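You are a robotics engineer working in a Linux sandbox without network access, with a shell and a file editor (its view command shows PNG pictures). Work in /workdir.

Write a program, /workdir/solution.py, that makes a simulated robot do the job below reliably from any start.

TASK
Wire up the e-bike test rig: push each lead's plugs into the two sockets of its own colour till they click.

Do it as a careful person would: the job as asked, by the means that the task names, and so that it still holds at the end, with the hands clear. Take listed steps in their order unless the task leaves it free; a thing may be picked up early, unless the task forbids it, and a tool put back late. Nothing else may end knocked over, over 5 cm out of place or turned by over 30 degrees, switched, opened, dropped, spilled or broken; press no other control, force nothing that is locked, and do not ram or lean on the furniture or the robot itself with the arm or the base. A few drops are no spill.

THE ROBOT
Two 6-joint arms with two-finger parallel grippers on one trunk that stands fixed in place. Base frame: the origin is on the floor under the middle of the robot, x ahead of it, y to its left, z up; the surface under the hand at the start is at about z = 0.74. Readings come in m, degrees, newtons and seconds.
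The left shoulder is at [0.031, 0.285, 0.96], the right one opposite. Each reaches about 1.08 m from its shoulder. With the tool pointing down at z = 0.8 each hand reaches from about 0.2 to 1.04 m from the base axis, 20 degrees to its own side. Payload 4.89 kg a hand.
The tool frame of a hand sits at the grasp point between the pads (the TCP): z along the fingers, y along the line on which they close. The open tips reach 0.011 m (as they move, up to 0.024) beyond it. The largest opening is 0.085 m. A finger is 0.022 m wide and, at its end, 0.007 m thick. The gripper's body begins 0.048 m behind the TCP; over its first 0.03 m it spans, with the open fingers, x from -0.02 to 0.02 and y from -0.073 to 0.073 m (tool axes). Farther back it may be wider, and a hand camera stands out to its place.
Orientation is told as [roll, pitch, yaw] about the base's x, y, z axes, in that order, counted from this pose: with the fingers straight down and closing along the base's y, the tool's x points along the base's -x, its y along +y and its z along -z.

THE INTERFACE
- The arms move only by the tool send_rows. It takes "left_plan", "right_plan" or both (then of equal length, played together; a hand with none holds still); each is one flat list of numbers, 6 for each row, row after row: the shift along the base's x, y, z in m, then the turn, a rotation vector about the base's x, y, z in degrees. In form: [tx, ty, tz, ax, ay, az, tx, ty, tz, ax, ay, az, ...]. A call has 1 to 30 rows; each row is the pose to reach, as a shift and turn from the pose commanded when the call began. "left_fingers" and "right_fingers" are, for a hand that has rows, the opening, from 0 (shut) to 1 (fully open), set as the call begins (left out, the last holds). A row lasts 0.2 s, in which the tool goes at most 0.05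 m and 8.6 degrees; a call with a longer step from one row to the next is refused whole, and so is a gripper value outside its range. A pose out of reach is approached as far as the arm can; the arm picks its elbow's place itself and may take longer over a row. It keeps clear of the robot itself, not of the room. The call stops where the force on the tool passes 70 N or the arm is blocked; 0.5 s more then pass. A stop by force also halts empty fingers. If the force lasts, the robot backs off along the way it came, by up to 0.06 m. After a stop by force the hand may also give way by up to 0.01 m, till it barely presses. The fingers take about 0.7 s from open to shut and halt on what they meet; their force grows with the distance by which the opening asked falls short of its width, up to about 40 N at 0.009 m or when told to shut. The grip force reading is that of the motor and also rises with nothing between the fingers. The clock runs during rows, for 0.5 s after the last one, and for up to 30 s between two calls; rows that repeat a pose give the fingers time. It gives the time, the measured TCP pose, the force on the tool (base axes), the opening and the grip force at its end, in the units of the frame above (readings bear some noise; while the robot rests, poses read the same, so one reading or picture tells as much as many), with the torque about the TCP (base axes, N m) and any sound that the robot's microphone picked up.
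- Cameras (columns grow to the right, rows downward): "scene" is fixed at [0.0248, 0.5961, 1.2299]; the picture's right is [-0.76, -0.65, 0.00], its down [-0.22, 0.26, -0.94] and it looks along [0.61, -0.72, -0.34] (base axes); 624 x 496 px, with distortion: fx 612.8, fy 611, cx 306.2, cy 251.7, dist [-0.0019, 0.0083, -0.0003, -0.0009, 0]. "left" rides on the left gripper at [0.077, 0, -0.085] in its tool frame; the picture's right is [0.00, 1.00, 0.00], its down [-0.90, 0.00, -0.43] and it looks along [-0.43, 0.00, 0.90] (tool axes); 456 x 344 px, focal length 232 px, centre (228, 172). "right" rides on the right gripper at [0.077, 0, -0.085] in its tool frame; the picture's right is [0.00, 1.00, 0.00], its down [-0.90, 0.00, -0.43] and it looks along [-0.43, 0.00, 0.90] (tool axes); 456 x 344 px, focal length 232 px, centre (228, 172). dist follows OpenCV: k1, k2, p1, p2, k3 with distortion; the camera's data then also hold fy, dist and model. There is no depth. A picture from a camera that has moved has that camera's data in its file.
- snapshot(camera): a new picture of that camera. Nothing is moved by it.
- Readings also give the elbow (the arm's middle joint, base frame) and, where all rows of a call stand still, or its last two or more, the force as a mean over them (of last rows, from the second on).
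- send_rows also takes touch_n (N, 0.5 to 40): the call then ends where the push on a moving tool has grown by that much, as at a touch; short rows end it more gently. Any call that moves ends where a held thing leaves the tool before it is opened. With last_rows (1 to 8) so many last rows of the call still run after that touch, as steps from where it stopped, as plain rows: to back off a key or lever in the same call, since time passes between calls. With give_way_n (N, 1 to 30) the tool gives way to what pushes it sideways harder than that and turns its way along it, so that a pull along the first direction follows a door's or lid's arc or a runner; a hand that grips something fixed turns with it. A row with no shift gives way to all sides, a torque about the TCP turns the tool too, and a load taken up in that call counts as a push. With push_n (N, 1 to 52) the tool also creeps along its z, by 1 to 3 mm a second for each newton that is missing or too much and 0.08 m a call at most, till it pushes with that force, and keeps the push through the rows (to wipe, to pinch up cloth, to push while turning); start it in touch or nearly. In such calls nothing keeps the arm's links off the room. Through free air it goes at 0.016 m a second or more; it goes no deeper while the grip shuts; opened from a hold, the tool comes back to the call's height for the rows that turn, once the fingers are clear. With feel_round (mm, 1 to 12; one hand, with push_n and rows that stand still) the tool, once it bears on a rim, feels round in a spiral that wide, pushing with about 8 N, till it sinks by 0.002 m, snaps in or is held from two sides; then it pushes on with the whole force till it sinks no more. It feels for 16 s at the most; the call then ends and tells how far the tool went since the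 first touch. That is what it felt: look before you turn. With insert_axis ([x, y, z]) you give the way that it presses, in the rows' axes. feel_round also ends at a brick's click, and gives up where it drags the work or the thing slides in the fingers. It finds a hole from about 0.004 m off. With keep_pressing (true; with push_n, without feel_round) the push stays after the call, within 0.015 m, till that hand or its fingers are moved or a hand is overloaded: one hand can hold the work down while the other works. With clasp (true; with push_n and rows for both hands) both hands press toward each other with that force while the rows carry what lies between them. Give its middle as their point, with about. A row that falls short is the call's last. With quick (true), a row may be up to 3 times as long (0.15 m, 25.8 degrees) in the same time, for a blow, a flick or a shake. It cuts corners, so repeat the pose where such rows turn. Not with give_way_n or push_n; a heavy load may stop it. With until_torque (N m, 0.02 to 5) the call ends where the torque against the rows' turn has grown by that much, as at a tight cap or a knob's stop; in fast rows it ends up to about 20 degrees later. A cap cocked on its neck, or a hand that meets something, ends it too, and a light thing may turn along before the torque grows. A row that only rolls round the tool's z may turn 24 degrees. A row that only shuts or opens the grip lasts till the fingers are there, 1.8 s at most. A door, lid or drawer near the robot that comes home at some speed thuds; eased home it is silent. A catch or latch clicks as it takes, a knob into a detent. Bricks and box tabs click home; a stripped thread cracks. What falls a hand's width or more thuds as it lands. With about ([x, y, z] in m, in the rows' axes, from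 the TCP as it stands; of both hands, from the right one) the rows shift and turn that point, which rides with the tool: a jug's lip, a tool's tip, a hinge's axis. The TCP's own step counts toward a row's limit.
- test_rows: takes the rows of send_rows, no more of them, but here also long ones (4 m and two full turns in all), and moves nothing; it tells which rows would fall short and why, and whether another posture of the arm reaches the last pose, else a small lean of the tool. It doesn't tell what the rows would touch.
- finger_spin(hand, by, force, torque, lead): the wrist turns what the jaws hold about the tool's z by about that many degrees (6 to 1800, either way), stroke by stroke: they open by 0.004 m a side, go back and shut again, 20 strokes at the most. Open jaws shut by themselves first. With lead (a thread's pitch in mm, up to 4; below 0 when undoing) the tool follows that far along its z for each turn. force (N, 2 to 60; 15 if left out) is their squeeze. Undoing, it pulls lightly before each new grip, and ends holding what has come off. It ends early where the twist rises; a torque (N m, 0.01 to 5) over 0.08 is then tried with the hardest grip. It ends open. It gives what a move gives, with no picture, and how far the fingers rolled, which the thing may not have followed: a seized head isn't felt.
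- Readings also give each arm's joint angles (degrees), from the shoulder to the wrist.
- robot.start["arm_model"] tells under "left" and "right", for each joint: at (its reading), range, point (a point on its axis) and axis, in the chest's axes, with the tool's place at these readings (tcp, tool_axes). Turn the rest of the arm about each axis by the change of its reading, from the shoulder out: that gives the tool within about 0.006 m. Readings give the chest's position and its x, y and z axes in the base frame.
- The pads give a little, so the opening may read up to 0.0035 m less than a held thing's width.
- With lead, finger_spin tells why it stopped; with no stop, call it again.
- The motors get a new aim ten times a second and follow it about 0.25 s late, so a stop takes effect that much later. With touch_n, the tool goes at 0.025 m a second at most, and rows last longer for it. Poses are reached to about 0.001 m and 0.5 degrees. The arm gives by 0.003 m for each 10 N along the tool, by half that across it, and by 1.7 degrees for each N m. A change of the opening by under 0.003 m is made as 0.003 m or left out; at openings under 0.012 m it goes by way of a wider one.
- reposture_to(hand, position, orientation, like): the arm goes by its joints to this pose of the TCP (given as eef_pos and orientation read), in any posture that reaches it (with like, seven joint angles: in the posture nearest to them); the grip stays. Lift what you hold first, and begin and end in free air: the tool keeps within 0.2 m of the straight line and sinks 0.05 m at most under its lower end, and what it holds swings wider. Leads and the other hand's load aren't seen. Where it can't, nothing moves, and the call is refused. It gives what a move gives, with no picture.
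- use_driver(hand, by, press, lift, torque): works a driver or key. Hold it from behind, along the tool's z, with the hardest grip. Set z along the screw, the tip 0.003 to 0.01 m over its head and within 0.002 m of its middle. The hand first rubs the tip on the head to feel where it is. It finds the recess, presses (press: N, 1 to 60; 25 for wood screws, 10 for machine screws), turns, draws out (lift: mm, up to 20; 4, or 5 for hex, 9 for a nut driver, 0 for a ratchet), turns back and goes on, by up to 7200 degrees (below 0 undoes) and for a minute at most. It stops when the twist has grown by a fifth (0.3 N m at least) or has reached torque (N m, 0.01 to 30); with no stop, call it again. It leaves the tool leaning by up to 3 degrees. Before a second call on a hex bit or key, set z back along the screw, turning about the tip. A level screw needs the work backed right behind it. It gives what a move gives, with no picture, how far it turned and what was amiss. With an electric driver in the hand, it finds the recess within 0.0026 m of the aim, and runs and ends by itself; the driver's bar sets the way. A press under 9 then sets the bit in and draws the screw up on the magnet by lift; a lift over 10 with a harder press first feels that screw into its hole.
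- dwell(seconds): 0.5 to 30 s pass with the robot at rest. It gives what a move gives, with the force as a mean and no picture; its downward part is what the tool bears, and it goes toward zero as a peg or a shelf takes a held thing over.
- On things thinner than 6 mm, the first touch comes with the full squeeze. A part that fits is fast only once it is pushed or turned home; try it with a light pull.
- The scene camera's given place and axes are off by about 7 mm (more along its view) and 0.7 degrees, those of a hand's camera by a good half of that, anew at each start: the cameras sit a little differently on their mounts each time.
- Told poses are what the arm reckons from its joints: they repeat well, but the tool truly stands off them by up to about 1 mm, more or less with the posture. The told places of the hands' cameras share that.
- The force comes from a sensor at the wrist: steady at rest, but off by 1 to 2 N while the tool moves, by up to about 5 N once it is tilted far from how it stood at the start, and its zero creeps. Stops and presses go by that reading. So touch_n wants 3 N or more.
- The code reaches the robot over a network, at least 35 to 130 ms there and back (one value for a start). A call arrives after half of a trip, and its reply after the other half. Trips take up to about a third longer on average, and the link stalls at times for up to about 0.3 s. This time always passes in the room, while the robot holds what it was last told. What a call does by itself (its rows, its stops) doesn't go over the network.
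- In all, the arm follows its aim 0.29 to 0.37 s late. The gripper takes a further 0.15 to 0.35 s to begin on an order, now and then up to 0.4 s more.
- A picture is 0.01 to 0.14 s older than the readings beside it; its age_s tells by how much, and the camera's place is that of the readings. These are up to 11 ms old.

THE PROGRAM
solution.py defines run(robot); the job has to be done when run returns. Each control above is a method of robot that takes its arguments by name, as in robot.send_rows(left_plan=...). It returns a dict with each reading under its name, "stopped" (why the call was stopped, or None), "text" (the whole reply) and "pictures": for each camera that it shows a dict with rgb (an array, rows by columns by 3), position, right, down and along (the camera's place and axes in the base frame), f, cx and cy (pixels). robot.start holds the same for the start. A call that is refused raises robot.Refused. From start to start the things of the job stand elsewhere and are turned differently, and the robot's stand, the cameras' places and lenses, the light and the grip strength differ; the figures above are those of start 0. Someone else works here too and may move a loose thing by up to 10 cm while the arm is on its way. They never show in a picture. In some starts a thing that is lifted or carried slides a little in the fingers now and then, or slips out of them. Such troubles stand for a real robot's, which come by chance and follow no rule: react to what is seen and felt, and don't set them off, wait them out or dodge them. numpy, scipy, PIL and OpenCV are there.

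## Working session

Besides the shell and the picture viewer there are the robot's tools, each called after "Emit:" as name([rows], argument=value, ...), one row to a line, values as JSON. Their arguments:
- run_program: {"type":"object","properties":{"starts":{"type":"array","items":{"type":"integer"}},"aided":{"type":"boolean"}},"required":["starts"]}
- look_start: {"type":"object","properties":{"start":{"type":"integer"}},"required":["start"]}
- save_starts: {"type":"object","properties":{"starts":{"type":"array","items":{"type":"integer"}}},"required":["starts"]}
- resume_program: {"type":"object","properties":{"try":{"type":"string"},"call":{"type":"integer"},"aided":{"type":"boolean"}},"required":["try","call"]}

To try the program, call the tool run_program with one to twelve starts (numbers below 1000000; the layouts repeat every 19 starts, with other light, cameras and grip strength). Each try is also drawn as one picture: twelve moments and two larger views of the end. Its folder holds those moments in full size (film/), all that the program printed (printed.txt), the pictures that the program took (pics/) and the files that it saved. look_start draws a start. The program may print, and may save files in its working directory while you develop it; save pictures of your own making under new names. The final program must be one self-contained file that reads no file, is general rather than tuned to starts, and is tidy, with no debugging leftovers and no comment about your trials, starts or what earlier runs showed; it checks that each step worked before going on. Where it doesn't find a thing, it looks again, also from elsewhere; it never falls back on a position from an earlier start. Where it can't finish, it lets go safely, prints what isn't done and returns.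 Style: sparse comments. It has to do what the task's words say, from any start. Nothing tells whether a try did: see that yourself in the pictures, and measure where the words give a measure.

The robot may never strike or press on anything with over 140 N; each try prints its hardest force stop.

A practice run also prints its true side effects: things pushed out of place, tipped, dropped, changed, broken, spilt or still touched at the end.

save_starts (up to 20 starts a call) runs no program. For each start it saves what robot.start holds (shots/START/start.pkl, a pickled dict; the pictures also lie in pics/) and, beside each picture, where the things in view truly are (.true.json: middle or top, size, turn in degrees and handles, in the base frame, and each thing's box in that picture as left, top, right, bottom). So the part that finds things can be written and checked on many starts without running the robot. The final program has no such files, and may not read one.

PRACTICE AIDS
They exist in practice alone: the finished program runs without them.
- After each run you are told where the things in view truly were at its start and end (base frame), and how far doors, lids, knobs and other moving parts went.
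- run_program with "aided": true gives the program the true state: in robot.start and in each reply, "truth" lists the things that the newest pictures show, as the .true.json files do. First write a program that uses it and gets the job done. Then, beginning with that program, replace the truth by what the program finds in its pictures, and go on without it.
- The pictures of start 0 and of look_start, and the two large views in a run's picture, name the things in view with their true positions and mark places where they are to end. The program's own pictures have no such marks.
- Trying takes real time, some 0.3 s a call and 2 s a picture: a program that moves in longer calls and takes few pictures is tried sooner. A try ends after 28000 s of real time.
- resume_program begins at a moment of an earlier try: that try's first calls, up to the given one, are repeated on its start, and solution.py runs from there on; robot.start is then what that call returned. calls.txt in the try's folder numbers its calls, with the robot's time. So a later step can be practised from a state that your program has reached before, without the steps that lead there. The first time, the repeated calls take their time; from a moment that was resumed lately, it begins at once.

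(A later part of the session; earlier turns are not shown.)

Emit:
run_program(starts=[125,144,96,86,71,72,73,74,75,76,78,79])

```text
start 125: the program ran to its end; ended at 685 s after 366 calls; force stops 0; side effects: none; picture: runs/026_start125/film.png
truly, at the start (base frame, m): red lead middle [0.876, 0.094, 0.743]; red plug middle [0.875, -0.004, 0.746], turned 167.0 degrees; red plug middle [0.834, 0.006, 0.746], turned 167.0 degrees; purple lead middle [0.743, 0.133, 0.743]; purple plug middle [0.746, 0.036, 0.746], turned 169.0 degrees; purple plug middle [0.705, 0.044, 0.746], turned 169.0 degrees; green lead middle [0.509, 0.126, 0.744]; green plug middle [0.56, 0.046, 0.746], turned -162.0 degrees; green plug middle [0.521, 0.027, 0.747], turned -164.0 degrees; blue lead middle [0.643, 0.087, 0.743]; blue plug middle [0.657, -0.009, 0.746], turned 176.0 degrees; blue plug middle [0.615, -0.006, 0.746], turned 176.0 degrees; white lead middle [0.471, 0.12, 0.745]; white plug middle [0.441, 0.025, 0.746], turned 152.0 degrees; white plug middle [0.401, 0.052, 0.746], turned 147.0 degrees; yellow lead middle [0.282, 0.168, 0.743]
truly, at the end (base frame, m): red lead middle [0.766, 0.037, 0.768]; red plug middle [0.87, -0.039, 0.78], turned -180.0 degrees; red plug middle [0.66, -0.039, 0.78], turned 179.0 degrees; purple lead middle [0.712, 0.044, 0.762]; purple plug middle [0.8, -0.039, 0.78], turned -179.0 degrees; purple plug middle [0.628, -0.039, 0.78], turned 180.0 degrees; green lead middle [0.618, 0.022, 0.774]; green plug middle [0.729, -0.038, 0.78], turned 3.0 degrees; green plug middle [0.564, -0.039, 0.78], turned 0.0 degrees; blue lead middle [0.508, 0.046, 0.775]; blue plug middle [0.596, -0.038, 0.78], turned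 -179.0 degrees; blue plug middle [0.43, -0.039, 0.78], turned 179.0 degrees; white lead middle [0.475, 0.027, 0.769]; white plug middle [0.532, -0.039, 0.78], turned 179.0 degrees; white plug middle [0.361, -0.038, 0.78], turned 177.0 degrees; yellow lead middle [0.395, 0.037, 0.769]
#84 call 366 t685 real 1103 seated 12
All twelve plugs have clicked home.

start 144: the program ran to its end; ended at 1105 s after 537 calls; force stops 0; side effects: none; picture: runs/026_start144/film.png
truly, at the start (base frame, m): red lead middle [0.876, 0.094, 0.743]; red plug middle [0.875, -0.004, 0.746], turned 167.0 degrees; red plug middle [0.834, 0.006, 0.746], turned 167.0 degrees; purple lead middle [0.743, 0.133, 0.743]; purple plug middle [0.746, 0.036, 0.746], turned 169.0 degrees; purple plug middle [0.705, 0.044, 0.746], turned 169.0 degrees; green lead middle [0.509, 0.126, 0.744]; green plug middle [0.56, 0.046, 0.746], turned -162.0 degrees; green plug middle [0.521, 0.027, 0.747], turned -164.0 degrees; blue lead middle [0.643, 0.087, 0.743]; blue plug middle [0.657, -0.009, 0.746], turned 176.0 degrees; blue plug middle [0.615, -0.006, 0.746], turned 176.0 degrees; white lead middle [0.471, 0.12, 0.745]; white plug middle [0.441, 0.025, 0.746], turned 152.0 degrees; white plug middle [0.401, 0.052, 0.746], turned 147.0 degrees; yellow lead middle [0.282, 0.168, 0.743]
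truly, at the end (base frame, m): red lead middle [0.765, 0.037, 0.768]; red plug middle [0.87, -0.039, 0.78], turned -179.0 degrees; red plug middle [0.66, -0.039, 0.78], turned 179.0 degrees; purple lead middle [0.712, 0.044, 0.763]; purple plug middle [0.8, -0.039, 0.78], turned 180.0 degrees; purple plug middle [0.628, -0.039, 0.78], turned 180.0 degrees; green lead middle [0.618, 0.015, 0.776]; green plug middle [0.564, -0.039, 0.78], turned -180.0 degrees; green plug middle [0.729, -0.039, 0.78], turned -178.0 degrees; blue lead middle [0.508, 0.045, 0.768]; blue plug middle [0.596, -0.039, 0.78], turned 179.0 degrees; blue plug middle [0.43, -0.039, 0.78], turned 180.0 degrees; white lead middle [0.469, 0.031, 0.768]; white plug middle [0.532, -0.039, 0.78], turned 179.0 degrees; white plug middle [0.36, -0.039, 0.78], turned 179.0 degrees; yellow lead middle [0.396, 0.037, 0.769]
#115 call 537 t1105 real 1697 seated 12
All twelve plugs have clicked home.

start 96: the program ran to its end; ended at 710 s after 352 calls; force stops 0; side effects: none; picture: runs/026_start96/film.png
truly, at the start (base frame, m): red lead middle [0.8, 0.1, 0.743]; red plug middle [0.854, 0.019, 0.746], turned -159.0 degrees; red plug middle [0.815, 0.004, 0.746], turned -159.0 degrees; purple lead middle [0.689, 0.187, 0.743]; purple plug middle [0.7, 0.09, 0.751], turned 177.0 degrees; purple plug middle [0.67, 0.094, 0.747], turned -180.0 degrees; green lead middle [0.54, 0.09, 0.743]; green plug middle [0.533, -0.007, 0.746], turned 164.0 degrees; green plug middle [0.493, 0.005, 0.746], turned 164.0 degrees; blue lead middle [0.682, 0.095, 0.743]; blue plug middle [0.664, 0.0, 0.746], turned 155.0 degrees; blue plug middle [0.624, 0.016, 0.746], turned 156.0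 degrees; white lead middle [0.448, 0.156, 0.743]; white plug middle [0.438, 0.059, 0.746], turned 161.0 degrees; white plug middle [0.398, 0.072, 0.746], turned 161.0 degrees; yellow lead middle [0.291, 0.174, 0.743]
truly, at the end (base frame, m): red lead middle [0.766, 0.037, 0.768]; red plug middle [0.87, -0.039, 0.78], turned -179.0 degrees; red plug middle [0.66, -0.039, 0.78], turned 179.0 degrees; purple lead middle [0.715, 0.045, 0.767]; purple plug middle [0.8, -0.039, 0.78], turned -179.0 degrees; purple plug middle [0.628, -0.039, 0.78], turned 179.0 degrees; green lead middle [0.647, 0.046, 0.77]; green plug middle [0.73, -0.039, 0.78], turned -180.0 degrees; green plug middle [0.564, -0.039, 0.78], turned -180.0 degrees; blue lead middle [0.514, 0.046, 0.764]; blue plug middle [0.596, -0.039, 0.78], turned -179.0 degrees; blue plug middle [0.43, -0.039, 0.78], turned 179.0 degrees; white lead middle [0.445, 0.044, 0.764]; white plug middle [0.532, -0.039, 0.78], turned -180.0 degrees; white plug middle [0.36, -0.039, 0.78], turned 180.0 degrees; yellow lead middle [0.395, 0.037, 0.773]
#84 call 352 t710 real 1157 seated 12
All twelve plugs have clicked home.

start 86: the program ran to its end; ended at 746 s after 368 calls; force stops 0; side effects: none; picture: runs/026_start86/film.png
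truly, at the start (base frame, m): red lead middle [0.851, 0.235, 0.743]; red plug middle [0.903, 0.153, 0.746], turned -160.0 degrees; red plug middle [0.864, 0.139, 0.746], turned -160.0 degrees; purple lead middle [0.768, 0.164, 0.745]; purple plug middle [0.799, 0.071, 0.746], turned -172.0 degrees; purple plug middle [0.755, 0.069, 0.747], turned -176.0 degrees; green lead middle [0.544, 0.189, 0.743]; green plug middle [0.614, 0.122, 0.746], turned -146.0 degrees; green plug middle [0.579, 0.099, 0.746], turned -146.0 degrees; blue lead middle [0.739, 0.145, 0.743]; blue plug middle [0.71, 0.05, 0.746], turned 150.0 degrees; blue plug middle [0.67, 0.078, 0.746], turned 150.0 degrees; white lead middle [0.443, 0.141, 0.743]; white plug middle [0.46, 0.049, 0.746], turned -175.0 degrees; white plug middle [0.418, 0.045, 0.746], turned -175.0 degrees; yellow lead middle [0.345, 0.206, 0.743]
truly, at the end (base frame, m): red lead middle [0.816, 0.087, 0.769]; red plug middle [0.92, 0.011, 0.78], turned -179.0 degrees; red plug middle [0.71, 0.011, 0.78], turned 180.0 degrees; purple lead middle [0.764, 0.095, 0.765]; purple plug middle [0.85, 0.011, 0.78], turned -179.0 degrees; purple plug middle [0.678, 0.011, 0.78], turned 180.0 degrees; green lead middle [0.697, 0.096, 0.768]; green plug middle [0.78, 0.011, 0.78], turned -180.0 degrees; green plug middle [0.614, 0.011, 0.78], turned 179.0 degrees; blue lead middle [0.564, 0.097, 0.771]; blue plug middle [0.646, 0.011, 0.78], turned -180.0 degrees; blue plug middle [0.48, 0.011, 0.78], turned 180.0 degrees; white lead middle [0.5, 0.093, 0.762]; white plug middle [0.582, 0.011, 0.779], turned -179.0 degrees; white plug middle [0.41, 0.011, 0.78], turned 179.0 degrees; yellow lead middle [0.445, 0.087, 0.768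]
#90 call 368 t746 real 1107 seated 12
All twelve plugs have clicked home.

start 71: the program ran to its end; ended at 686 s after 353 calls; force stops 0; side effects: none; picture: runs/026_start71/film.png
truly, at the start (base frame, m): red lead middle [0.921, 0.185, 0.743]; red plug middle [0.931, 0.088, 0.746], turned 173.0 degrees; red plug middle [0.889, 0.093, 0.746], turned 173.0 degrees; purple lead middle [0.797, 0.154, 0.743]; purple plug middle [0.796, 0.057, 0.746], turned 166.0 degrees; purple plug middle [0.755, 0.066, 0.746], turned 166.0 degrees; green lead middle [0.555, 0.153, 0.743]; green plug middle [0.618, 0.079, 0.746], turned -152.0 degrees; green plug middle [0.581, 0.059, 0.746], turned -152.0 degrees; blue lead middle [0.715, 0.15, 0.743]; blue plug middle [0.706, 0.053, 0.746], turned 162.0 degrees; blue plug middle [0.666, 0.066, 0.746], turned 162.0 degrees; white lead middle [0.531, 0.188, 0.745]; white plug middle [0.509, 0.092, 0.747], turned 156.0 degrees; white plug middle [0.469, 0.113, 0.746], turned 153.0 degrees; yellow lead middle [0.428, 0.185, 0.743]
truly, at the end (base frame, m): red lead middle [0.816, 0.087, 0.77]; red plug middle [0.92, 0.011, 0.78], turned -179.0 degrees; red plug middle [0.71, 0.011, 0.78], turned 179.0 degrees; purple lead middle [0.764, 0.095, 0.765]; purple plug middle [0.85, 0.011, 0.78], turned -179.0 degrees; purple plug middle [0.678, 0.011, 0.78], turned 180.0 degrees; green lead middle [0.698, 0.096, 0.768]; green plug middle [0.78, 0.011, 0.78], turned -179.0 degrees; green plug middle [0.614, 0.011, 0.78], turned 179.0 degrees; blue lead middle [0.564, 0.097, 0.77]; blue plug middle [0.646, 0.011, 0.78], turned 179.0 degrees; blue plug middle [0.48, 0.011, 0.78], turned 180.0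 degrees; white lead middle [0.502, 0.089, 0.761]; white plug middle [0.582, 0.011, 0.78], turned -180.0 degrees; white plug middle [0.409, 0.012, 0.78], turned -176.0 degrees; yellow lead middle [0.445, 0.087, 0.768]
#78 call 353 t686 real 999 seated 12
All twelve plugs have clicked home.

start 72: the program ran to its end; ended at 730 s after 377 calls; force stops 0; side effects: none; picture: runs/026_start72/film.png
truly, at the start (base frame, m): red lead middle [0.861, 0.025, 0.743]; red plug middle [0.911, -0.059, 0.746], turned -162.0 degrees; red plug middle [0.871, -0.072, 0.746], turned -162.0 degrees; purple lead middle [0.748, 0.085, 0.743]; purple plug middle [0.81, 0.01, 0.746], turned -153.0 degrees; purple plug middle [0.773, -0.009, 0.746], turned -153.0 degrees; green lead middle [0.629, 0.095, 0.743]; green plug middle [0.614, -0.001, 0.746], turned 159.0 degrees; green plug middle [0.575, 0.014, 0.746], turned 159.0 degrees; blue lead middle [0.694, 0.018, 0.743]; blue plug middle [0.691, -0.079, 0.746], turned 166.0 degrees; blue plug middle [0.651, -0.069, 0.746], turned 166.0 degrees; white lead middle [0.488, 0.116, 0.744]; white plug middle [0.486, 0.018, 0.747], turned 168.0 degrees; white plug middle [0.446, 0.03, 0.746], turned 166.0 degrees; yellow lead middle [0.493, 0.02, 0.743]
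truly, at the end (base frame, m): red lead middle [0.811, -0.012, 0.771]; red plug middle [0.92, -0.088, 0.78], turned -179.0 degrees; red plug middle [0.711, -0.088, 0.78], turned 178.0 degrees; purple lead middle [0.773, -0.01, 0.766]; purple plug middle [0.85, -0.088, 0.78], turned -180.0 degrees; purple plug middle [0.678, -0.088, 0.78], turned 180.0 degrees; green lead middle [0.697, -0.003, 0.772]; green plug middle [0.78, -0.088, 0.78], turned -180.0 degrees; green plug middle [0.614, -0.088, 0.78], turned -180.0 degrees; blue lead middle [0.562, -0.004, 0.766]; blue plug middle [0.646, -0.088, 0.78], turned -180.0 degrees; blue plug middle [0.48, -0.088, 0.78], turned 180.0 degrees; white lead middle [0.498, -0.016, 0.774]; white plug middle [0.41, -0.088, 0.78], turned 179.0 degrees; white plug middle [0.582, -0.088, 0.78], turned -180.0 degrees; yellow lead middle [0.445, -0.016, 0.761]
#90 call 377 t730 real 1129 seated 12
All twelve plugs have clicked home.

start 73: the program ran to its end; ended at 660 s after 350 calls; force stops 0; side effects: none; picture: runs/026_start73/film.png
truly, at the start (base frame, m): red lead middle [0.892, 0.107, 0.743]; red plug middle [0.881, 0.01, 0.746], turned 161.0 degrees; red plug middle [0.842, 0.023, 0.746], turned 161.0 degrees; purple lead middle [0.727, 0.178, 0.743]; purple plug middle [0.752, 0.085, 0.746], turned -177.0 degrees; purple plug middle [0.71, 0.083, 0.746], turned -177.0 degrees; green lead middle [0.535, 0.12, 0.743]; green plug middle [0.528, 0.023, 0.746], turned 164.0 degrees; green plug middle [0.488, 0.035, 0.746], turned 164.0 degrees; blue lead middle [0.649, 0.119, 0.743]; blue plug middle [0.647, 0.022, 0.746], turned 166.0 degrees; blue plug middle [0.606, 0.032, 0.746],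 turned 166.0 degrees; white lead middle [0.453, 0.164, 0.743]; white plug middle [0.44, 0.068, 0.746], turned 159.0 degrees; white plug middle [0.4, 0.083, 0.746], turned 159.0 degrees; yellow lead middle [0.332, 0.108, 0.743]
truly, at the end (base frame, m): red lead middle [0.766, 0.038, 0.771]; red plug middle [0.87, -0.038, 0.78], turned -180.0 degrees; red plug middle [0.66, -0.038, 0.78], turned 179.0 degrees; purple lead middle [0.714, 0.045, 0.764]; purple plug middle [0.8, -0.038, 0.78], turned -179.0 degrees; purple plug middle [0.629, -0.038, 0.78], turned 178.0 degrees; green lead middle [0.649, 0.045, 0.764]; green plug middle [0.73, -0.038, 0.78], turned -179.0 degrees; green plug middle [0.564, -0.038, 0.779], turned 179.0 degrees; blue lead middle [0.514, 0.047, 0.769]; blue plug middle [0.596, -0.038, 0.78], turned 179.0 degrees; blue plug middle [0.43, -0.039, 0.78], turned 180.0 degrees; white lead middle [0.446, 0.044, 0.763]; white plug middle [0.532, -0.038, 0.78], turned -179.0 degrees; white plug middle [0.36, -0.039, 0.78], turned 180.0 degrees; yellow lead middle [0.395, 0.037, 0.768]
#78 call 350 t659 real 980 seated 12
All twelve plugs have clicked home.

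start 74: the program ran to its end; ended at 708 s after 376 calls; force stops 0; side effects: none; picture: runs/026_start74/film.png
truly, at the start (base frame, m): red lead middle [0.827, 0.117, 0.743]; red plug middle [0.866, 0.028, 0.746], turned -169.0 degrees; red plug middle [0.825, 0.02, 0.746], turned -169.0 degrees; purple lead middle [0.699, 0.187, 0.743]; purple plug middle [0.722, 0.093, 0.746], turned -179.0 degrees; purple plug middle [0.68, 0.092, 0.746], turned -179.0 degrees; green lead middle [0.552, 0.068, 0.743]; green plug middle [0.531, -0.027, 0.746], turned 155.0 degrees; green plug middle [0.493, -0.009, 0.746], turned 155.0 degrees; blue lead middle [0.647, 0.079, 0.743]; blue plug middle [0.656, -0.019, 0.746], turned 169.0 degrees; blue plug middle [0.615, -0.011, 0.746], turned 169.0 degrees; white lead middle [0.402, 0.13, 0.743]; white plug middle [0.42, 0.043, 0.746], turned -165.0 degrees; white plug middle [0.379, 0.033, 0.746], turned -165.0 degrees; yellow lead middle [0.374, 0.193, 0.743]
truly, at the end (base frame, m): red lead middle [0.766, 0.037, 0.769]; red plug middle [0.87, -0.039, 0.78], turned -180.0 degrees; red plug middle [0.66, -0.039, 0.78], turned 179.0 degrees; purple lead middle [0.714, 0.045, 0.765]; purple plug middle [0.8, -0.039, 0.78], turned -179.0 degrees; purple plug middle [0.628, -0.039, 0.78], turned 179.0 degrees; green lead middle [0.647, 0.046, 0.77]; green plug middle [0.73, -0.039, 0.78], turned -180.0 degrees; green plug middle [0.564, -0.039, 0.78], turned -179.0 degrees; blue lead middle [0.511, 0.046, 0.764]; blue plug middle [0.596, -0.039, 0.78], turned -180.0 degrees; white lead middle [0.452, 0.044, 0.768]; white plug middle [0.532, -0.039, 0.78], turned -180.0 degrees; yellow lead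 middle [0.395, 0.038, 0.772]; yellow plug middle [0.499, -0.039, 0.779], turned -179.0 degrees
#84 call 376 t708 real 1095 seated 12
All twelve plugs have clicked home.

start 75: the program ran to its end; ended at 734 s after 366 calls; force stops 0; side effects: none; picture: runs/026_start75/film.png
truly, at the start (base frame, m): red lead middle [0.74, 0.286, 0.743]; red plug middle [0.819, 0.229, 0.746], turned -139.0 degrees; red plug middle [0.788, 0.201, 0.746], turned -139.0 degrees; purple lead middle [0.751, 0.136, 0.743]; purple plug middle [0.847, 0.12, 0.746], turned -112.0 degrees; purple plug middle [0.831, 0.081, 0.746], turned -112.0 degrees; green lead middle [0.614, 0.009, 0.743]; green plug middle [0.667, -0.072, 0.746], turned -159.0 degrees; green plug middle [0.628, -0.087, 0.746], turned -159.0 degrees; blue lead middle [0.65, 0.111, 0.743]; blue plug middle [0.744, 0.088, 0.746], turned -117.0 degrees; blue plug middle [0.725, 0.05, 0.746], turned -117.0 degrees; white lead middle [0.487, -0.077, 0.743]; white plug middle [0.58, -0.104, 0.746], turned -119.0 degrees; white plug middle [0.56, -0.141, 0.746], turned -119.0 degrees; yellow lead middle [0.439, -0.154, 0.743]
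truly, at the end (base frame, m): red lead middle [0.794, 0.138, 0.769]; red plug middle [0.925, 0.163, 0.78], turned -134.0 degrees; red plug middle [0.777, 0.015, 0.78], turned -135.0 degrees; purple lead middle [0.766, 0.115, 0.763]; purple plug middle [0.876, 0.114, 0.78], turned -135.0 degrees; purple plug middle [0.754, -0.007, 0.78], turned -135.0 degrees; green lead middle [0.708, 0.065, 0.767]; green plug middle [0.826, 0.065, 0.78], turned -135.0 degrees; green plug middle [0.709, -0.053, 0.78], turned -135.0 degrees; blue lead middle [0.622, -0.024, 0.764]; blue plug middle [0.732, -0.03, 0.78], turned -135.0 degrees; blue plug middle [0.614, -0.147, 0.779], turned -136.0 degrees; white lead middle [0.565, -0.09, 0.769]; white plug middle [0.685, -0.076, 0.78], turned -132.0 degrees; white plug middle [0.565, -0.197, 0.78], turned -135.0 degrees; yellow lead middle [0.536, -0.118, 0.772]
#90 call 366 t734 real 1195 seated 12
All twelve plugs have clicked home.

start 76: the program ran to its end; ended at 1041 s after 517 calls; force stops 0; side effects: none; picture: runs/026_start76/film.png
truly, at the start (base frame, m): red lead middle [0.914, 0.092, 0.743]; red plug middle [0.918, -0.005, 0.746], turned 169.0 degrees; red plug middle [0.876, 0.002, 0.746], turned 169.0 degrees; purple lead middle [0.818, 0.021, 0.743]; purple plug middle [0.854, -0.07, 0.746], turned -171.0 degrees; purple plug middle [0.812, -0.076, 0.746], turned -171.0 degrees; green lead middle [0.592, 0.032, 0.743]; green plug middle [0.611, -0.063, 0.746], turned 179.0 degrees; green plug middle [0.569, -0.062, 0.746], turned 179.0 degrees; blue lead middle [0.713, 0.044, 0.743]; blue plug middle [0.731, -0.052, 0.746], turned 178.0 degrees; blue plug middle [0.689, -0.051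, 0.746], turned 178.0 degrees; white lead middle [0.475, 0.051, 0.743]; white plug middle [0.477, -0.046, 0.746], turned 169.0 degrees; white plug middle [0.436, -0.038, 0.746], turned 169.0 degrees; yellow lead middle [0.37, 0.059, 0.743]
truly, at the end (base frame, m): red lead middle [0.812, -0.013, 0.771]; red plug middle [0.92, -0.089, 0.78], turned 180.0 degrees; red plug middle [0.71, -0.089, 0.78], turned 180.0 degrees; purple lead middle [0.78, -0.023, 0.768]; purple plug middle [0.85, -0.089, 0.78], turned 179.0 degrees; purple plug middle [0.678, -0.089, 0.78], turned 180.0 degrees; green lead middle [0.697, -0.005, 0.766]; green plug middle [0.78, -0.089, 0.78], turned -180.0 degrees; green plug middle [0.614, -0.089, 0.78], turned 180.0 degrees; blue lead middle [0.564, -0.004, 0.766]; blue plug middle [0.646, -0.089, 0.78], turned 180.0 degrees; blue plug middle [0.48, -0.089, 0.78], turned 180.0 degrees; white lead middle [0.487, -0.014, 0.765]; white plug middle [0.582, -0.088, 0.781], turned -180.0 degrees; white plug middle [0.41, -0.089, 0.78], turned 180.0 degrees; yellow lead middle [0.448, -0.014, 0.768]
#100 call 517 t1041 real 1610 seated 12
All twelve plugs have clicked home.

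start 78: the program ran to its end; ended at 628 s after 339 calls; force stops 0; side effects: none; picture: runs/026_start78/film.png
truly, at the start (base frame, m): red lead middle [0.865, 0.087, 0.743]; red plug middle [0.846, -0.009, 0.746], turned 156.0 degrees; red plug middle [0.808, 0.008, 0.746], turned 156.0 degrees; purple lead middle [0.706, 0.066, 0.743]; purple plug middle [0.732, -0.028, 0.746], turned -177.0 degrees; purple plug middle [0.69, -0.029, 0.746], turned -177.0 degrees; green lead middle [0.528, 0.101, 0.743]; green plug middle [0.542, 0.005, 0.746], turned 176.0 degrees; green plug middle [0.5, 0.008, 0.746], turned 176.0 degrees; blue lead middle [0.63, 0.09, 0.743]; blue plug middle [0.623, -0.007, 0.746], turned 163.0 degrees; blue plug middle [0.582, 0.005, 0.746], turned 163.0 degrees; white lead middle [0.39, 0.076, 0.743]; white plug middle [0.422, -0.013, 0.746], turned -168.0 degrees; white plug middle [0.381, -0.022, 0.746], turned -168.0 degrees; yellow lead middle [0.304, 0.18, 0.743]
truly, at the end (base frame, m): red lead middle [0.759, 0.036, 0.771]; red plug middle [0.87, -0.039, 0.78], turned -179.0 degrees; red plug middle [0.66, -0.039, 0.78], turned -180.0 degrees; purple lead middle [0.722, 0.041, 0.763]; purple plug middle [0.8, -0.039, 0.779], turned 180.0 degrees; purple plug middle [0.629, -0.039, 0.78], turned 178.0 degrees; green lead middle [0.647, 0.046, 0.772]; green plug middle [0.73, -0.039, 0.78], turned -179.0 degrees; green plug middle [0.564, -0.039, 0.78], turned 180.0 degrees; blue lead middle [0.513, 0.046, 0.766]; blue plug middle [0.596, -0.039, 0.78], turned -179.0 degrees; blue plug middle [0.43, -0.039, 0.78], turned 180.0 degrees; white lead middle [0.448, 0.044, 0.765]; white plug middle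 [0.532, -0.039, 0.78], turned -180.0 degrees; white plug middle [0.36, -0.039, 0.78], turned 179.0 degrees; yellow lead middle [0.395, 0.037, 0.772]
#78 call 339 t628 real 950 seated 12
All twelve plugs have clicked home.

start 79: the program ran to its end; ended at 697 s after 364 calls; force stops 0; side effects: none; picture: runs/026_start79/film.png
truly, at the start (base frame, m): red lead middle [0.764, 0.398, 0.743]; red plug middle [0.846, 0.346, 0.746], turned -135.0 degrees; red plug middle [0.816, 0.316, 0.746], turned -135.0 degrees; purple lead middle [0.681, 0.349, 0.743]; purple plug middle [0.73, 0.265, 0.746], turned -162.0 degrees; purple plug middle [0.69, 0.253, 0.746], turned -162.0 degrees; green lead middle [0.574, 0.103, 0.743]; green plug middle [0.664, 0.067, 0.746], turned -124.0 degrees; green plug middle [0.64, 0.032, 0.746], turned -124.0 degrees; blue lead middle [0.64, 0.199, 0.743]; blue plug middle [0.723, 0.149, 0.746], turned -134.0 degrees; blue plug middle [0.694, 0.119, 0.746], turned -134.0 degrees; white lead middle [0.448, 0.008, 0.743]; white plug middle [0.54, -0.022, 0.746], turned -121.0 degrees; white plug middle [0.519, -0.059, 0.746], turned -121.0 degrees; yellow lead middle [0.389, -0.076, 0.743]
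truly, at the end (base frame, m): red lead middle [0.763, 0.25, 0.772]; red plug middle [0.89, 0.27, 0.78], turned -135.0 degrees; red plug middle [0.742, 0.121, 0.78], turned -135.0 degrees; purple lead middle [0.72, 0.219, 0.768]; purple plug middle [0.84, 0.22, 0.78], turned -134.0 degrees; purple plug middle [0.719, 0.099, 0.78], turned -135.0 degrees; green lead middle [0.673, 0.171, 0.764]; green plug middle [0.791, 0.17, 0.78], turned -134.0 degrees; green plug middle [0.674, 0.053, 0.78], turned -135.0 degrees; blue lead middle [0.577, 0.077, 0.769]; blue plug middle [0.696, 0.076, 0.78], turned -135.0 degrees; blue plug middle [0.579, -0.041, 0.78], turned -135.0 degrees; white lead middle [0.528, 0.018, 0.763]; white plug middle [0.65, 0.03, 0.779], turned -133.0 degrees; white plug middle [0.529, -0.091, 0.78], turned -135.0 degrees; yellow lead middle [0.506, -0.009, 0.768]
#84 call 364 t697 real 1085 seated 12
All twelve plugs have clicked home.
```

```bash
cd /workdir/dev; python odd.py '026_start*' 2>&1 | cut -c1-230 | head -150
```

```text
===== 026_start71
#60 n 10; blu(36,71,6 -17/-1 0.97) to -150; body 10.3 g plan 6.5 lean 15 open 19 entry [-8 -4] cost 2.3; shift to [-21 120] turn -25 lift 28 grip at [ 64 163 2] r2 face -17 lean 15 open 17 exit [-20 -50] cost 4.8
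===== 026_start72
#30 n 5; blu(9,60,10 43/-12 0.96) to 16; body 0.0 lean 15 open 25 low 2.0 cost 0.0; lay down at [-43 61 25]; !! t288 touch F [0.2, 0.2, 2.0]
#66 n 10; whi(-188,101,10 -40/-8 0.97) to -48; body 12.2 plan 3.6 lean 15 open 19 low 2.3 entry [-0 -0] cost 12.2; shift to [-249 153] turn -29 lift 30 grip at [-152 142 15] r2 face -42 lean 0 open 17 low 7.7 cost 2.2; !! t568 tou
#78 n 11; whi(-282,34,7 -16/0 0.99) to -48; body 8.1 y plan 7.7 SKEW-23 lean 25 open 29 entry [-20 4] exit [-10 10] cost 8.1; shift to [-280 120] turn -50 lift 40 grip at [-259 115 2] r2 face -17 lean 15 open 17 exit [ -0 -30] cos
===== 026_start73
#60 n 10; blu(26,86,7 -14/-1 0.97) to -150; body 10.4 g plan 5.2 lean 15 open 19 entry [8 4] exit [-0 10] cost 2.4; shift to [-19 113] turn -18 lift 27 grip at [ 45 169 2] r2 face -12 lean 0 open 17 exit [ -0 -40] cost 4.0
===== 026_start74
#18 n 3; pur(163,116,6 65/0 0.93) to 220; body 0.0 lean 15 open 25 cost 0.0; !! t190 touch F [-0.3, -0.6, 0.7]; push | 20.3 14N | 17.4 15N | 15.2 16N snap | 15.1 24N
#36 n 6; gre(-49,27,6 -15/0 0.89) to 150; body 8.0 b plan 9.9 lean 15 open 25 cost 0.0; shift to [-51 58] turn 15 lift 14 grip at [-49 27 6] r6 face -15 lean 15 open 25 cost 5.1
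#48 n 7; whi(-165,94,7 -44/0 0.92) to -220; body 0.4 lean 15 open 19 cost 0.4; !! t426 touch F [-1.1, -0.9, 0.1]; push | 17.6 12N | 15.7 14N snap | 15.5 23N
#66 n 10; gre(-50,59,7 1/-3 0.87) to 150; body 11.0 b plan 7.9 lean 15 open 25 entry [-24 12] exit [-20 10] cost 4.0; shift to [ 19 120] turn 25 lift 29 grip at [-47 162 2] r2 face -0 lean 15 open 11 exit [-60 50] cost 5.5
#78 n 11; gre(-7,106,6 -67/-1 0.89) to -16; body 1.4 lean 35 open 25 exit [-20 0] cost 1.4; !! t669 touch F [-0.3, -1.3, -0.9]; push | 20.7 15N | 17.0 14N snap | 16.2 20N
===== 026_start75
#48 n 8; gre(-62,26,7 13/0 0.93) to 150; body inf None plan 10.3 grip None; shift to [-26 49] turn 14 lift 42 grip at [-87 162 2] r2 face 15 lean 0 open 17 exit [-0 10] cost 5.7
#54 n 8; gre(-48,42,7 14/-1 0.94) to 150; body 7.5 b plan 9.0 lean 15 open 25 low 2.0 cost 0.5; shift to [ 15 120] turn 29 lift 59 grip at [-78 165 2] r2 face 14 lean 0 open 17 exit [10 0] cost 5.6
#78 n 11; gre(42,34,7 15/0 0.94) to 150; body inf None plan 4.3 grip None; shift to [ 54 120] turn 52 lift 21 grip at [30 81 2] r2 face 15 lean 30 open 11 exit [-20 0] cost 3.1; short 0.4 width 2.9
===== 026_start76
#48 n 8; blu(59,54,7 -2/0 0.98) to -150; body 9.4 g plan 8.5 lean 15 open 19 entry [-0 -0] cost 1.4; shift to [-19 117] turn -29 lift 31 grip at [ 60 169 2] r2 face 3 lean 0 open 17 exit [-80 -50] cost 6.0
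#72 n 11; pur(241,19,7 43/1 0.93) to 220; body inf None plan 5.2 grip None; shift to [188 74] turn 2 lift 50 grip at [212 50 2] r2 face 42 lean 15 open 17 cost 1.8; !! t645 touch F [1.8, -3.6, -0.7]
#78 n 11; pur(243,17,10 53/-10 0.88) to 220; body inf None plan 7.5 grip None; shift to [188 74] turn -9 lift 48 grip at [209 43 17] r2 face 53 lean 15 open 17 low 9.8 cost 1.8; !! t685 touch F [-0.4, 0.2, 1.7]; !! t690 touch F [1
#84 n 11; pur(240,27,12 61/-21 0.94) to 220; body 2.3 r SKEW-23 lean 35 open 29 low 4.3 cost 2.3; lay down at [168 106 25]; !! t740 touch F [-1.7, -0.2, 1.6]
===== 026_start78
#60 n 10; gre(-38,60,6 -4/0 0.94) to 150; body 10.8 b plan 7.0 lean 15 open 25 entry [-12 8] exit [-0 10] cost 2.8; shift to [ 35 100] turn 25 lift 28 grip at [-28 156 2] r2 face -9 lean 0 open 17 exit [-50 50] cost 4.9
===== 026_start79
#60 n 10; blu(45,47,6 1/0 0.98) to -150; body 12.8 g plan 8.3 lean 25 open 19 entry [-20 -16] exit [ -0 -20] cost 4.8; shift to [-26 106] turn -25 lift 31 grip at [ 40 162 2] r2 face 4 lean 0 open 17 exit [-70 -50] cost 5.9
===== 026_start86
#12 n 2; blu(41,83,6 -30/-1 0.96) to -150; body 0.0 lean 15 open 25 cost 0.0; bring failed at [-0.031 0.078 0.086] w 0.0
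#60 n 9; gre(35,25,7 5/0 0.95) to 150; body inf None plan 8.4 grip None; shift to [124 180] turn 90 lift 55 grip at [29 86 2] r2 face 6 lean 0 open 11 exit [ -0 -10] cost 3.8
#72 n 10; blu(45,49,7 7/0 0.96) to -150; body 11.1 g plan 8.4 lean 25 open 19 entry [-20 -12] exit [-20 -10] cost 4.1; shift to [-23 117] turn -21 lift 30 grip at [ 33 157 2] r2 face 5 lean 15 open 17 exit [-70 -50] cost 5.7
===== 026_start96
#48 n 8; pur(-19,97,8 34/-5 0.68) to 220; body 14.6 plan 6.3 lean 25 open 19 cost 14.6; shift to [ 47 142] turn 29 lift 40 grip at [-54 153 10] r2 face 30 lean 30 open 11 low 2.3 exit [ -0 -10] cost 4.6; !! t453 touch F [0.4, -1.0
#66 n 10; gre(-48,51,6 -12/0 0.94) to 150; body 12.1 b plan 8.5 lean 25 open 19 entry [-20 12] exit [-10 20] cost 4.1; shift to [ 26 112] turn 21 lift 44 grip at [-22 149 2] r2 face -18 lean 0 open 17 exit [-70 -30] cost 5.2; shor
===== 026_start125
#60 n 10; gre(-9,76,7 56/-1 0.93) to -16; body 13.0 b plan 7.2 lean 15 open 19 entry [-12 -4] exit [ -0 -10] cost 13.0; shift to [-20 59] turn -36 lift 14 grip at [-9 76 7] r6 face 56 lean 0 open 19 low 4.9 entry [-16 -4] exit [-1
#72 n 11; gre(29,62,7 78/0 0.91) to 150; body inf None plan 14.2 grip None; shift to [ 34 120] turn -13 lift 45 grip at [-13 71 12] r2 face 78 lean 0 open 11 low 4.8 entry [32 32] exit [-0 50] cost 12.6; !! t621 touch F [0.2, 0.1,
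===== 026_start144
#30 n 5; blu(25,93,7 63/0 0.95) to 16; body 12.3 plan 3.3 SKEW23 lean 15 open 29 cost 12.3; shift to [ 10 140] turn -7 lift 14 grip at [25 93 7] r6 face -94 SKEW23 lean 30 open 29 cost 2.4
#66 n 10; gre(-13,78,6 55/0 0.69) to 150; body 26.2 b plan 39.0 lean 15 open 19 entry [-0 -8] exit [ 10 -10] cost 18.2; put off (fail)
#71 n 10; gre(-16,64,9 51/-11 0.63) to -16; body 14.7 b plan 10.8 lean 15 open 19 low 4.6 entry [-4 -0] cost 14.7; shift to [-17 39] turn -36 lift 47 grip at [-50 89 17] r2 face 58 lean 15 open 11 low 9.8 entry [4 8] cost 4.1; sho
#77 n 10; gre(-10,85,7 59/0 0.72) to 150; body 24.9 plan 13.2 lean 15 open 19 entry [24 28] exit [10 30] cost 20.4; shift to [ 34 129] turn -1 lift 45 grip at [-105 137 2] r2 face -92 SKEW23 lean 0 open 21 entry [ 8 -24] exit [ -0
#83 n 10; gre(-9,87,7 61/-1 0.72) to 150; body 19.6 plan 40.7 lean 15 open 19 entry [24 24] exit [10 30] cost 19.6; put off (fail)
#88 n 10; gre(-9,87,7 60/0 0.72) to 150; body 24.0 plan 40.6 lean 15 open 19 entry [24 24] exit [10 30] cost 19.5; put off (fail)
#93 n 10; gre(-10,74,9 62/-9 0.62) to -16; body 20.7 b plan 13.0 lean 15 open 19 low 4.5 entry [-16 -4] exit [-10 0] cost 16.2; shift to [-20 56] turn -36 lift 44 grip at [-49 91 17] r2 face 69 lean 15 open 11 low 9.8 entry [8 4] 
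```

View /workdir/runs/026_start125/film.png

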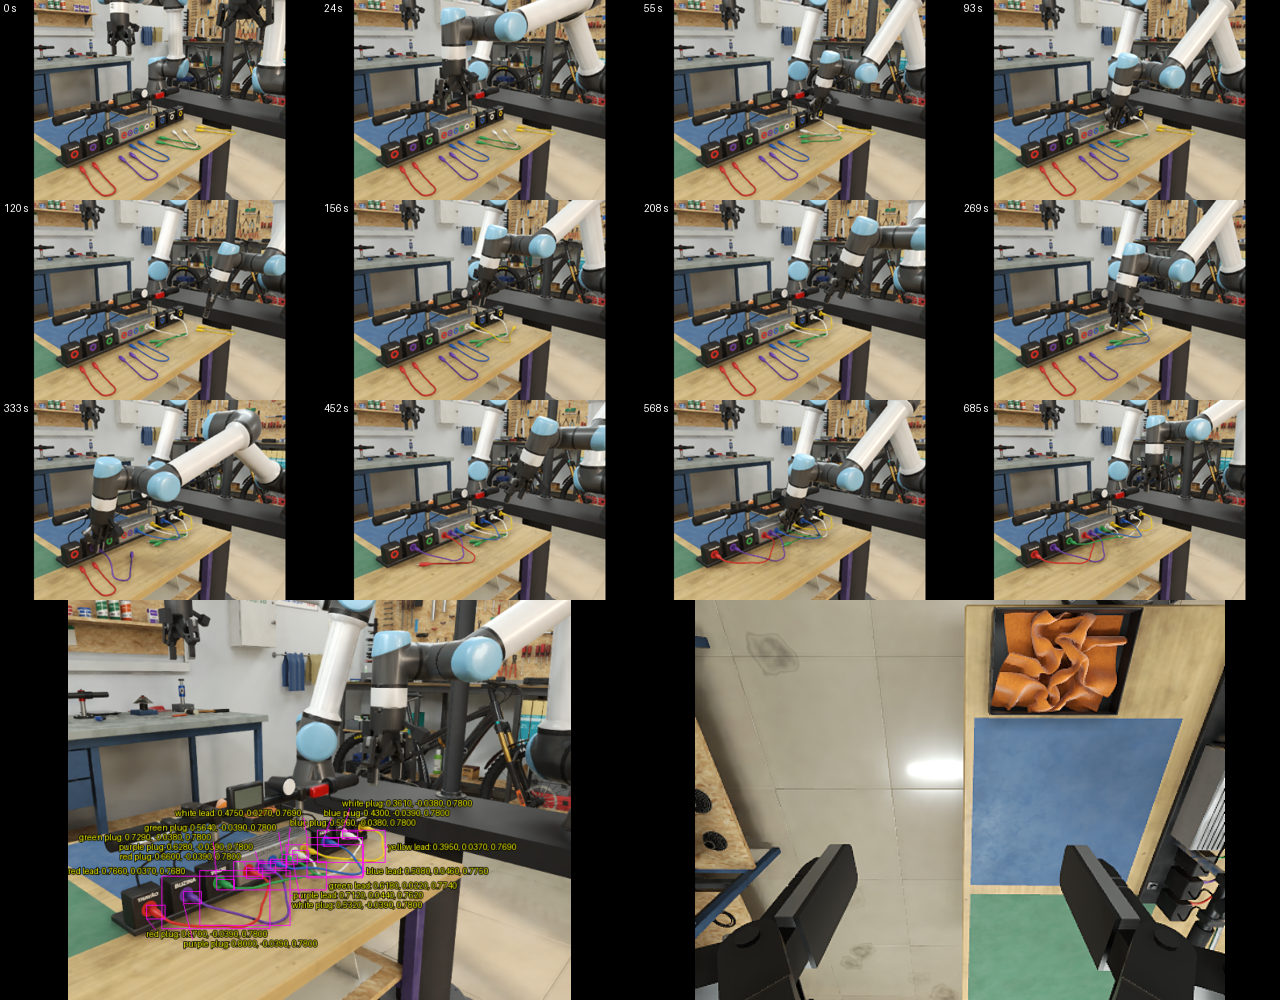

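```bash
cd /workdir/dev; python odd.py '026_start144' 2>&1 | cut -c1-900; python odd.py '026_start76' 2>&1 | cut -c1-1200; tail -60 ../runs/026_start76/trace.txt | cut -c1-260
```

```text
===== 026_start144
#30 n 5; blu(25,93,7 63/0 0.95) to 16; body 12.3 plan 3.3 SKEW23 lean 15 open 29 cost 12.3; shift to [ 10 140] turn -7 lift 14 grip at [25 93 7] r6 face -94 SKEW23 lean 30 open 29 cost 2.4
#66 n 10; gre(-13,78,6 55/0 0.69) to 150; body 26.2 b plan 39.0 lean 15 open 19 entry [-0 -8] exit [ 10 -10] cost 18.2; put off (fail)
#71 n 10; gre(-16,64,9 51/-11 0.63) to -16; body 14.7 b plan 10.8 lean 15 open 19 low 4.6 entry [-4 -0] cost 14.7; shift to [-17 39] turn -36 lift 47 grip at [-50 89 17] r2 face 58 lean 15 open 11 low 9.8 entry [4 8] cost 4.1; short 0.2 width 0.0; not taken, short 0.2
#77 n 10; gre(-10,85,7 59/0 0.72) to 150; body 24.9 plan 13.2 lean 15 open 19 entry [24 28] exit [10 30] cost 20.4; shift to [ 34 129] turn -1 lift 45 grip at [-105 137 2] r2 face -92 SKEW23 lean 0 open 21 entry [ 8 -24] exit [ -0 -30] cost 10.8; !! t679 touch F [-0.4, -0.1, 1.9]; not taken, short 2.6
#83 n 10; gre(-9,87,7 61/-1 0.72) to 150; body 19.6 plan 40.7 lean 15 open 19 entry [24 24] exit [10 30] cost 19.6; put off (fail)
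#88 n 10; gre(-9,87,7 60/0 0.72) to 150; body 24.0 plan 40.6 lean 15 open 19 entry [24 24] exit [10 30] cost 19.5; put off (fail)
#93 n 10; gre(-10,74,9 62/-9 0.62) to -16; body 20.7 b plan 13.0 lean 15 open 19 low 4.5 entry [-16 -4] exit [-10 0] cost 16.2; shift to [-20 56] turn -36 lift 44 grip at [-49 91 17] r2 face 69 lean 15 open 11 low 9.8 entry [8 4] exit [-10 0] cost 8.4; short -0.3 width 2.7; !! t774 touch F [0.6, -0.2, 3.4]
===== 026_start76
#48 n 8; blu(59,54,7 -2/0 0.98) to -150; body 9.4 g plan 8.5 lean 15 open 19 entry [-0 -0] cost 1.4; shift to [-19 117] turn -29 lift 31 grip at [ 60 169 2] r2 face 3 lean 0 open 17 exit [-80 -50] cost 6.0
#72 n 11; pur(241,19,7 43/1 0.93) to 220; body inf None plan 5.2 grip None; shift to [188 74] turn 2 lift 50 grip at [212 50 2] r2 face 42 lean 15 open 17 cost 1.8; !! t645 touch F [1.8, -3.6, -0.7]
#78 n 11; pur(243,17,10 53/-10 0.88) to 220; body inf None plan 7.5 grip None; shift to [188 74] turn -9 lift 48 grip at [209 43 17] r2 face 53 lean 15 open 17 low 9.8 cost 1.8; !! t685 touch F [-0.4, 0.2, 1.7]; !! t690 touch F [1.4, -3.2, -0.9]
#84 n 11; pur(240,27,12 61/-21 0.94) to 220; body 2.3 r SKEW-23 lean 35 open 29 low 4.3 cost 2.3; lay down at [168 106 25]; !! t740 touch F [-1.7, -0.2, 1.6]
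   short 0.4 width 13.2
   pre held [-4.9 -0.  22.4] aside -0.2 up -1 nose 1.0
   push | 17.9 10N  | 15.8 13N snap | 15.6 21N 
#66 call 291 t563 real 860 seated 10
   pur(182,29,7 9/0 0.98) to 48 [p4 p9]
   body 1.8 r grip at [182.  29.   7.] r6 face -14 SKEW-23 lean 25 open 29 low 0.6 entry None exit [-0.  0.] cost 1.8
   short -0.2 width 12.7
   pre held [ 0.9 -0.  23. ] aside 0.5 up 0 nose 1.0
   push | 20.2 17N  | 16.5 15N snap | 16.0 22N 
#72 call 316 t612 real 933 seated 11
   pur(241,19,7 43/1 0.93) to 220 [p-3]
   body inf None plan 5.2 grip None
   shift to [188.  74.] turn 2 lift 50 grip at [212.  50.   2.] r2 face 42 lean 15 open 17 low 0.6 entry None exit [-0.  0.] cost 1.8
   short -0.1 width 3.6
   !! t645 touch F [1.8, -3.6, -0.7]
#78 call 339 t661 real 1039 seated 11
   pur(243,17,10 53/-10 0.88) to 220 [p-2]
   body inf None plan 7.5 grip None
   shift to [188.  74.] turn -9 lift 48 grip at [209.  43.  17.] r2 face 53 lean 15 open 17 low 9.8 entry None exit [-0.  0.] cost 1.8
   short 0.2 width 3.2
   !! t685 touch F [-0.4, 0.2, 1.7]
   !! t690 touch F [1.4, -3.2, -0.9]
#84 call 360 t707 real 1124 seated 11
   pur(240,27,12 61/-21 0.94) to 220 [p-5]
   body 2.3 r grip at [240.  27.  12.] r6 face 38 SKEW-23 lean 35 open 29 low 4.3 entry None exit [-0.  0.] cost 2.3
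   short -0.0 width 13.2
   pre held [ 1.6 -0.  21.9] aside 0.2 up -5 nose 0.0
   lay down at [168. 106.  25.]
   !! t740 touch F [-1.7, -0.2, 1.6]
#90 call 382 t760 real 1249 seated 11
   pur(177,67,14 81/-32 0.85) to 220 [p-4]
   body 0.6  grip at [177.  67.  14.] r6 face 81 lean 15 open 19 low 6.5 entry None exit [-0.  0.] cost 0.6
   short -0.5 width 12.7
   pre held [-0.3  0.  18.6] aside 0.2 up -3 nose 0.0
   push | 20.4 13N  | 19.7 18N  | 16.2 17N snap | 15.0 21N 
#96 call 409 t809 real 1340 seated 12
   again -290 width 12.4
   push | 22.1 10N  | 22.0 18N  | 21.8 27N 
   again -220 width 12.7
   push | 22.1 8N  | 21.9 18N  | 21.6 25N 
   again -150 width 12.7
   push | 22.1 10N  | 22.0 17N  | 21.9 25N 
   again -80 width 12.7
   push | 22.1 10N  | 21.9 18N  | 21.8 24N 
   again -48 width 13.2
   push | 22.1 10N  | 22.0 18N  | 21.8 24N 
   again -16 width 12.7
   push | 21.9 8N  | 21.7 18N  | 21.6 24N 
   again 16 width 12.7
   push | 21.9 7N  | 21.9 17N  | 21.9 23N 
   again 48 width 12.7
   push | 22.2 9N  | 21.9 17N  | 21.8 25N 
   again 80 width 12.7
   push | 21.8 8N  | 21.6 16N  | 21.4 21N 
   again 150 width 12.7
   push | 21.7 7N  | 21.6 13N  | 21.3 20N 
   again 290 width 12.7
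   push | 22.1 8N  | 21.4 13N  | 21.3 20N  | 21.1 26N 
#100 call 517 t1041 real 1610 seated 12
All twelve plugs have clicked home.
```

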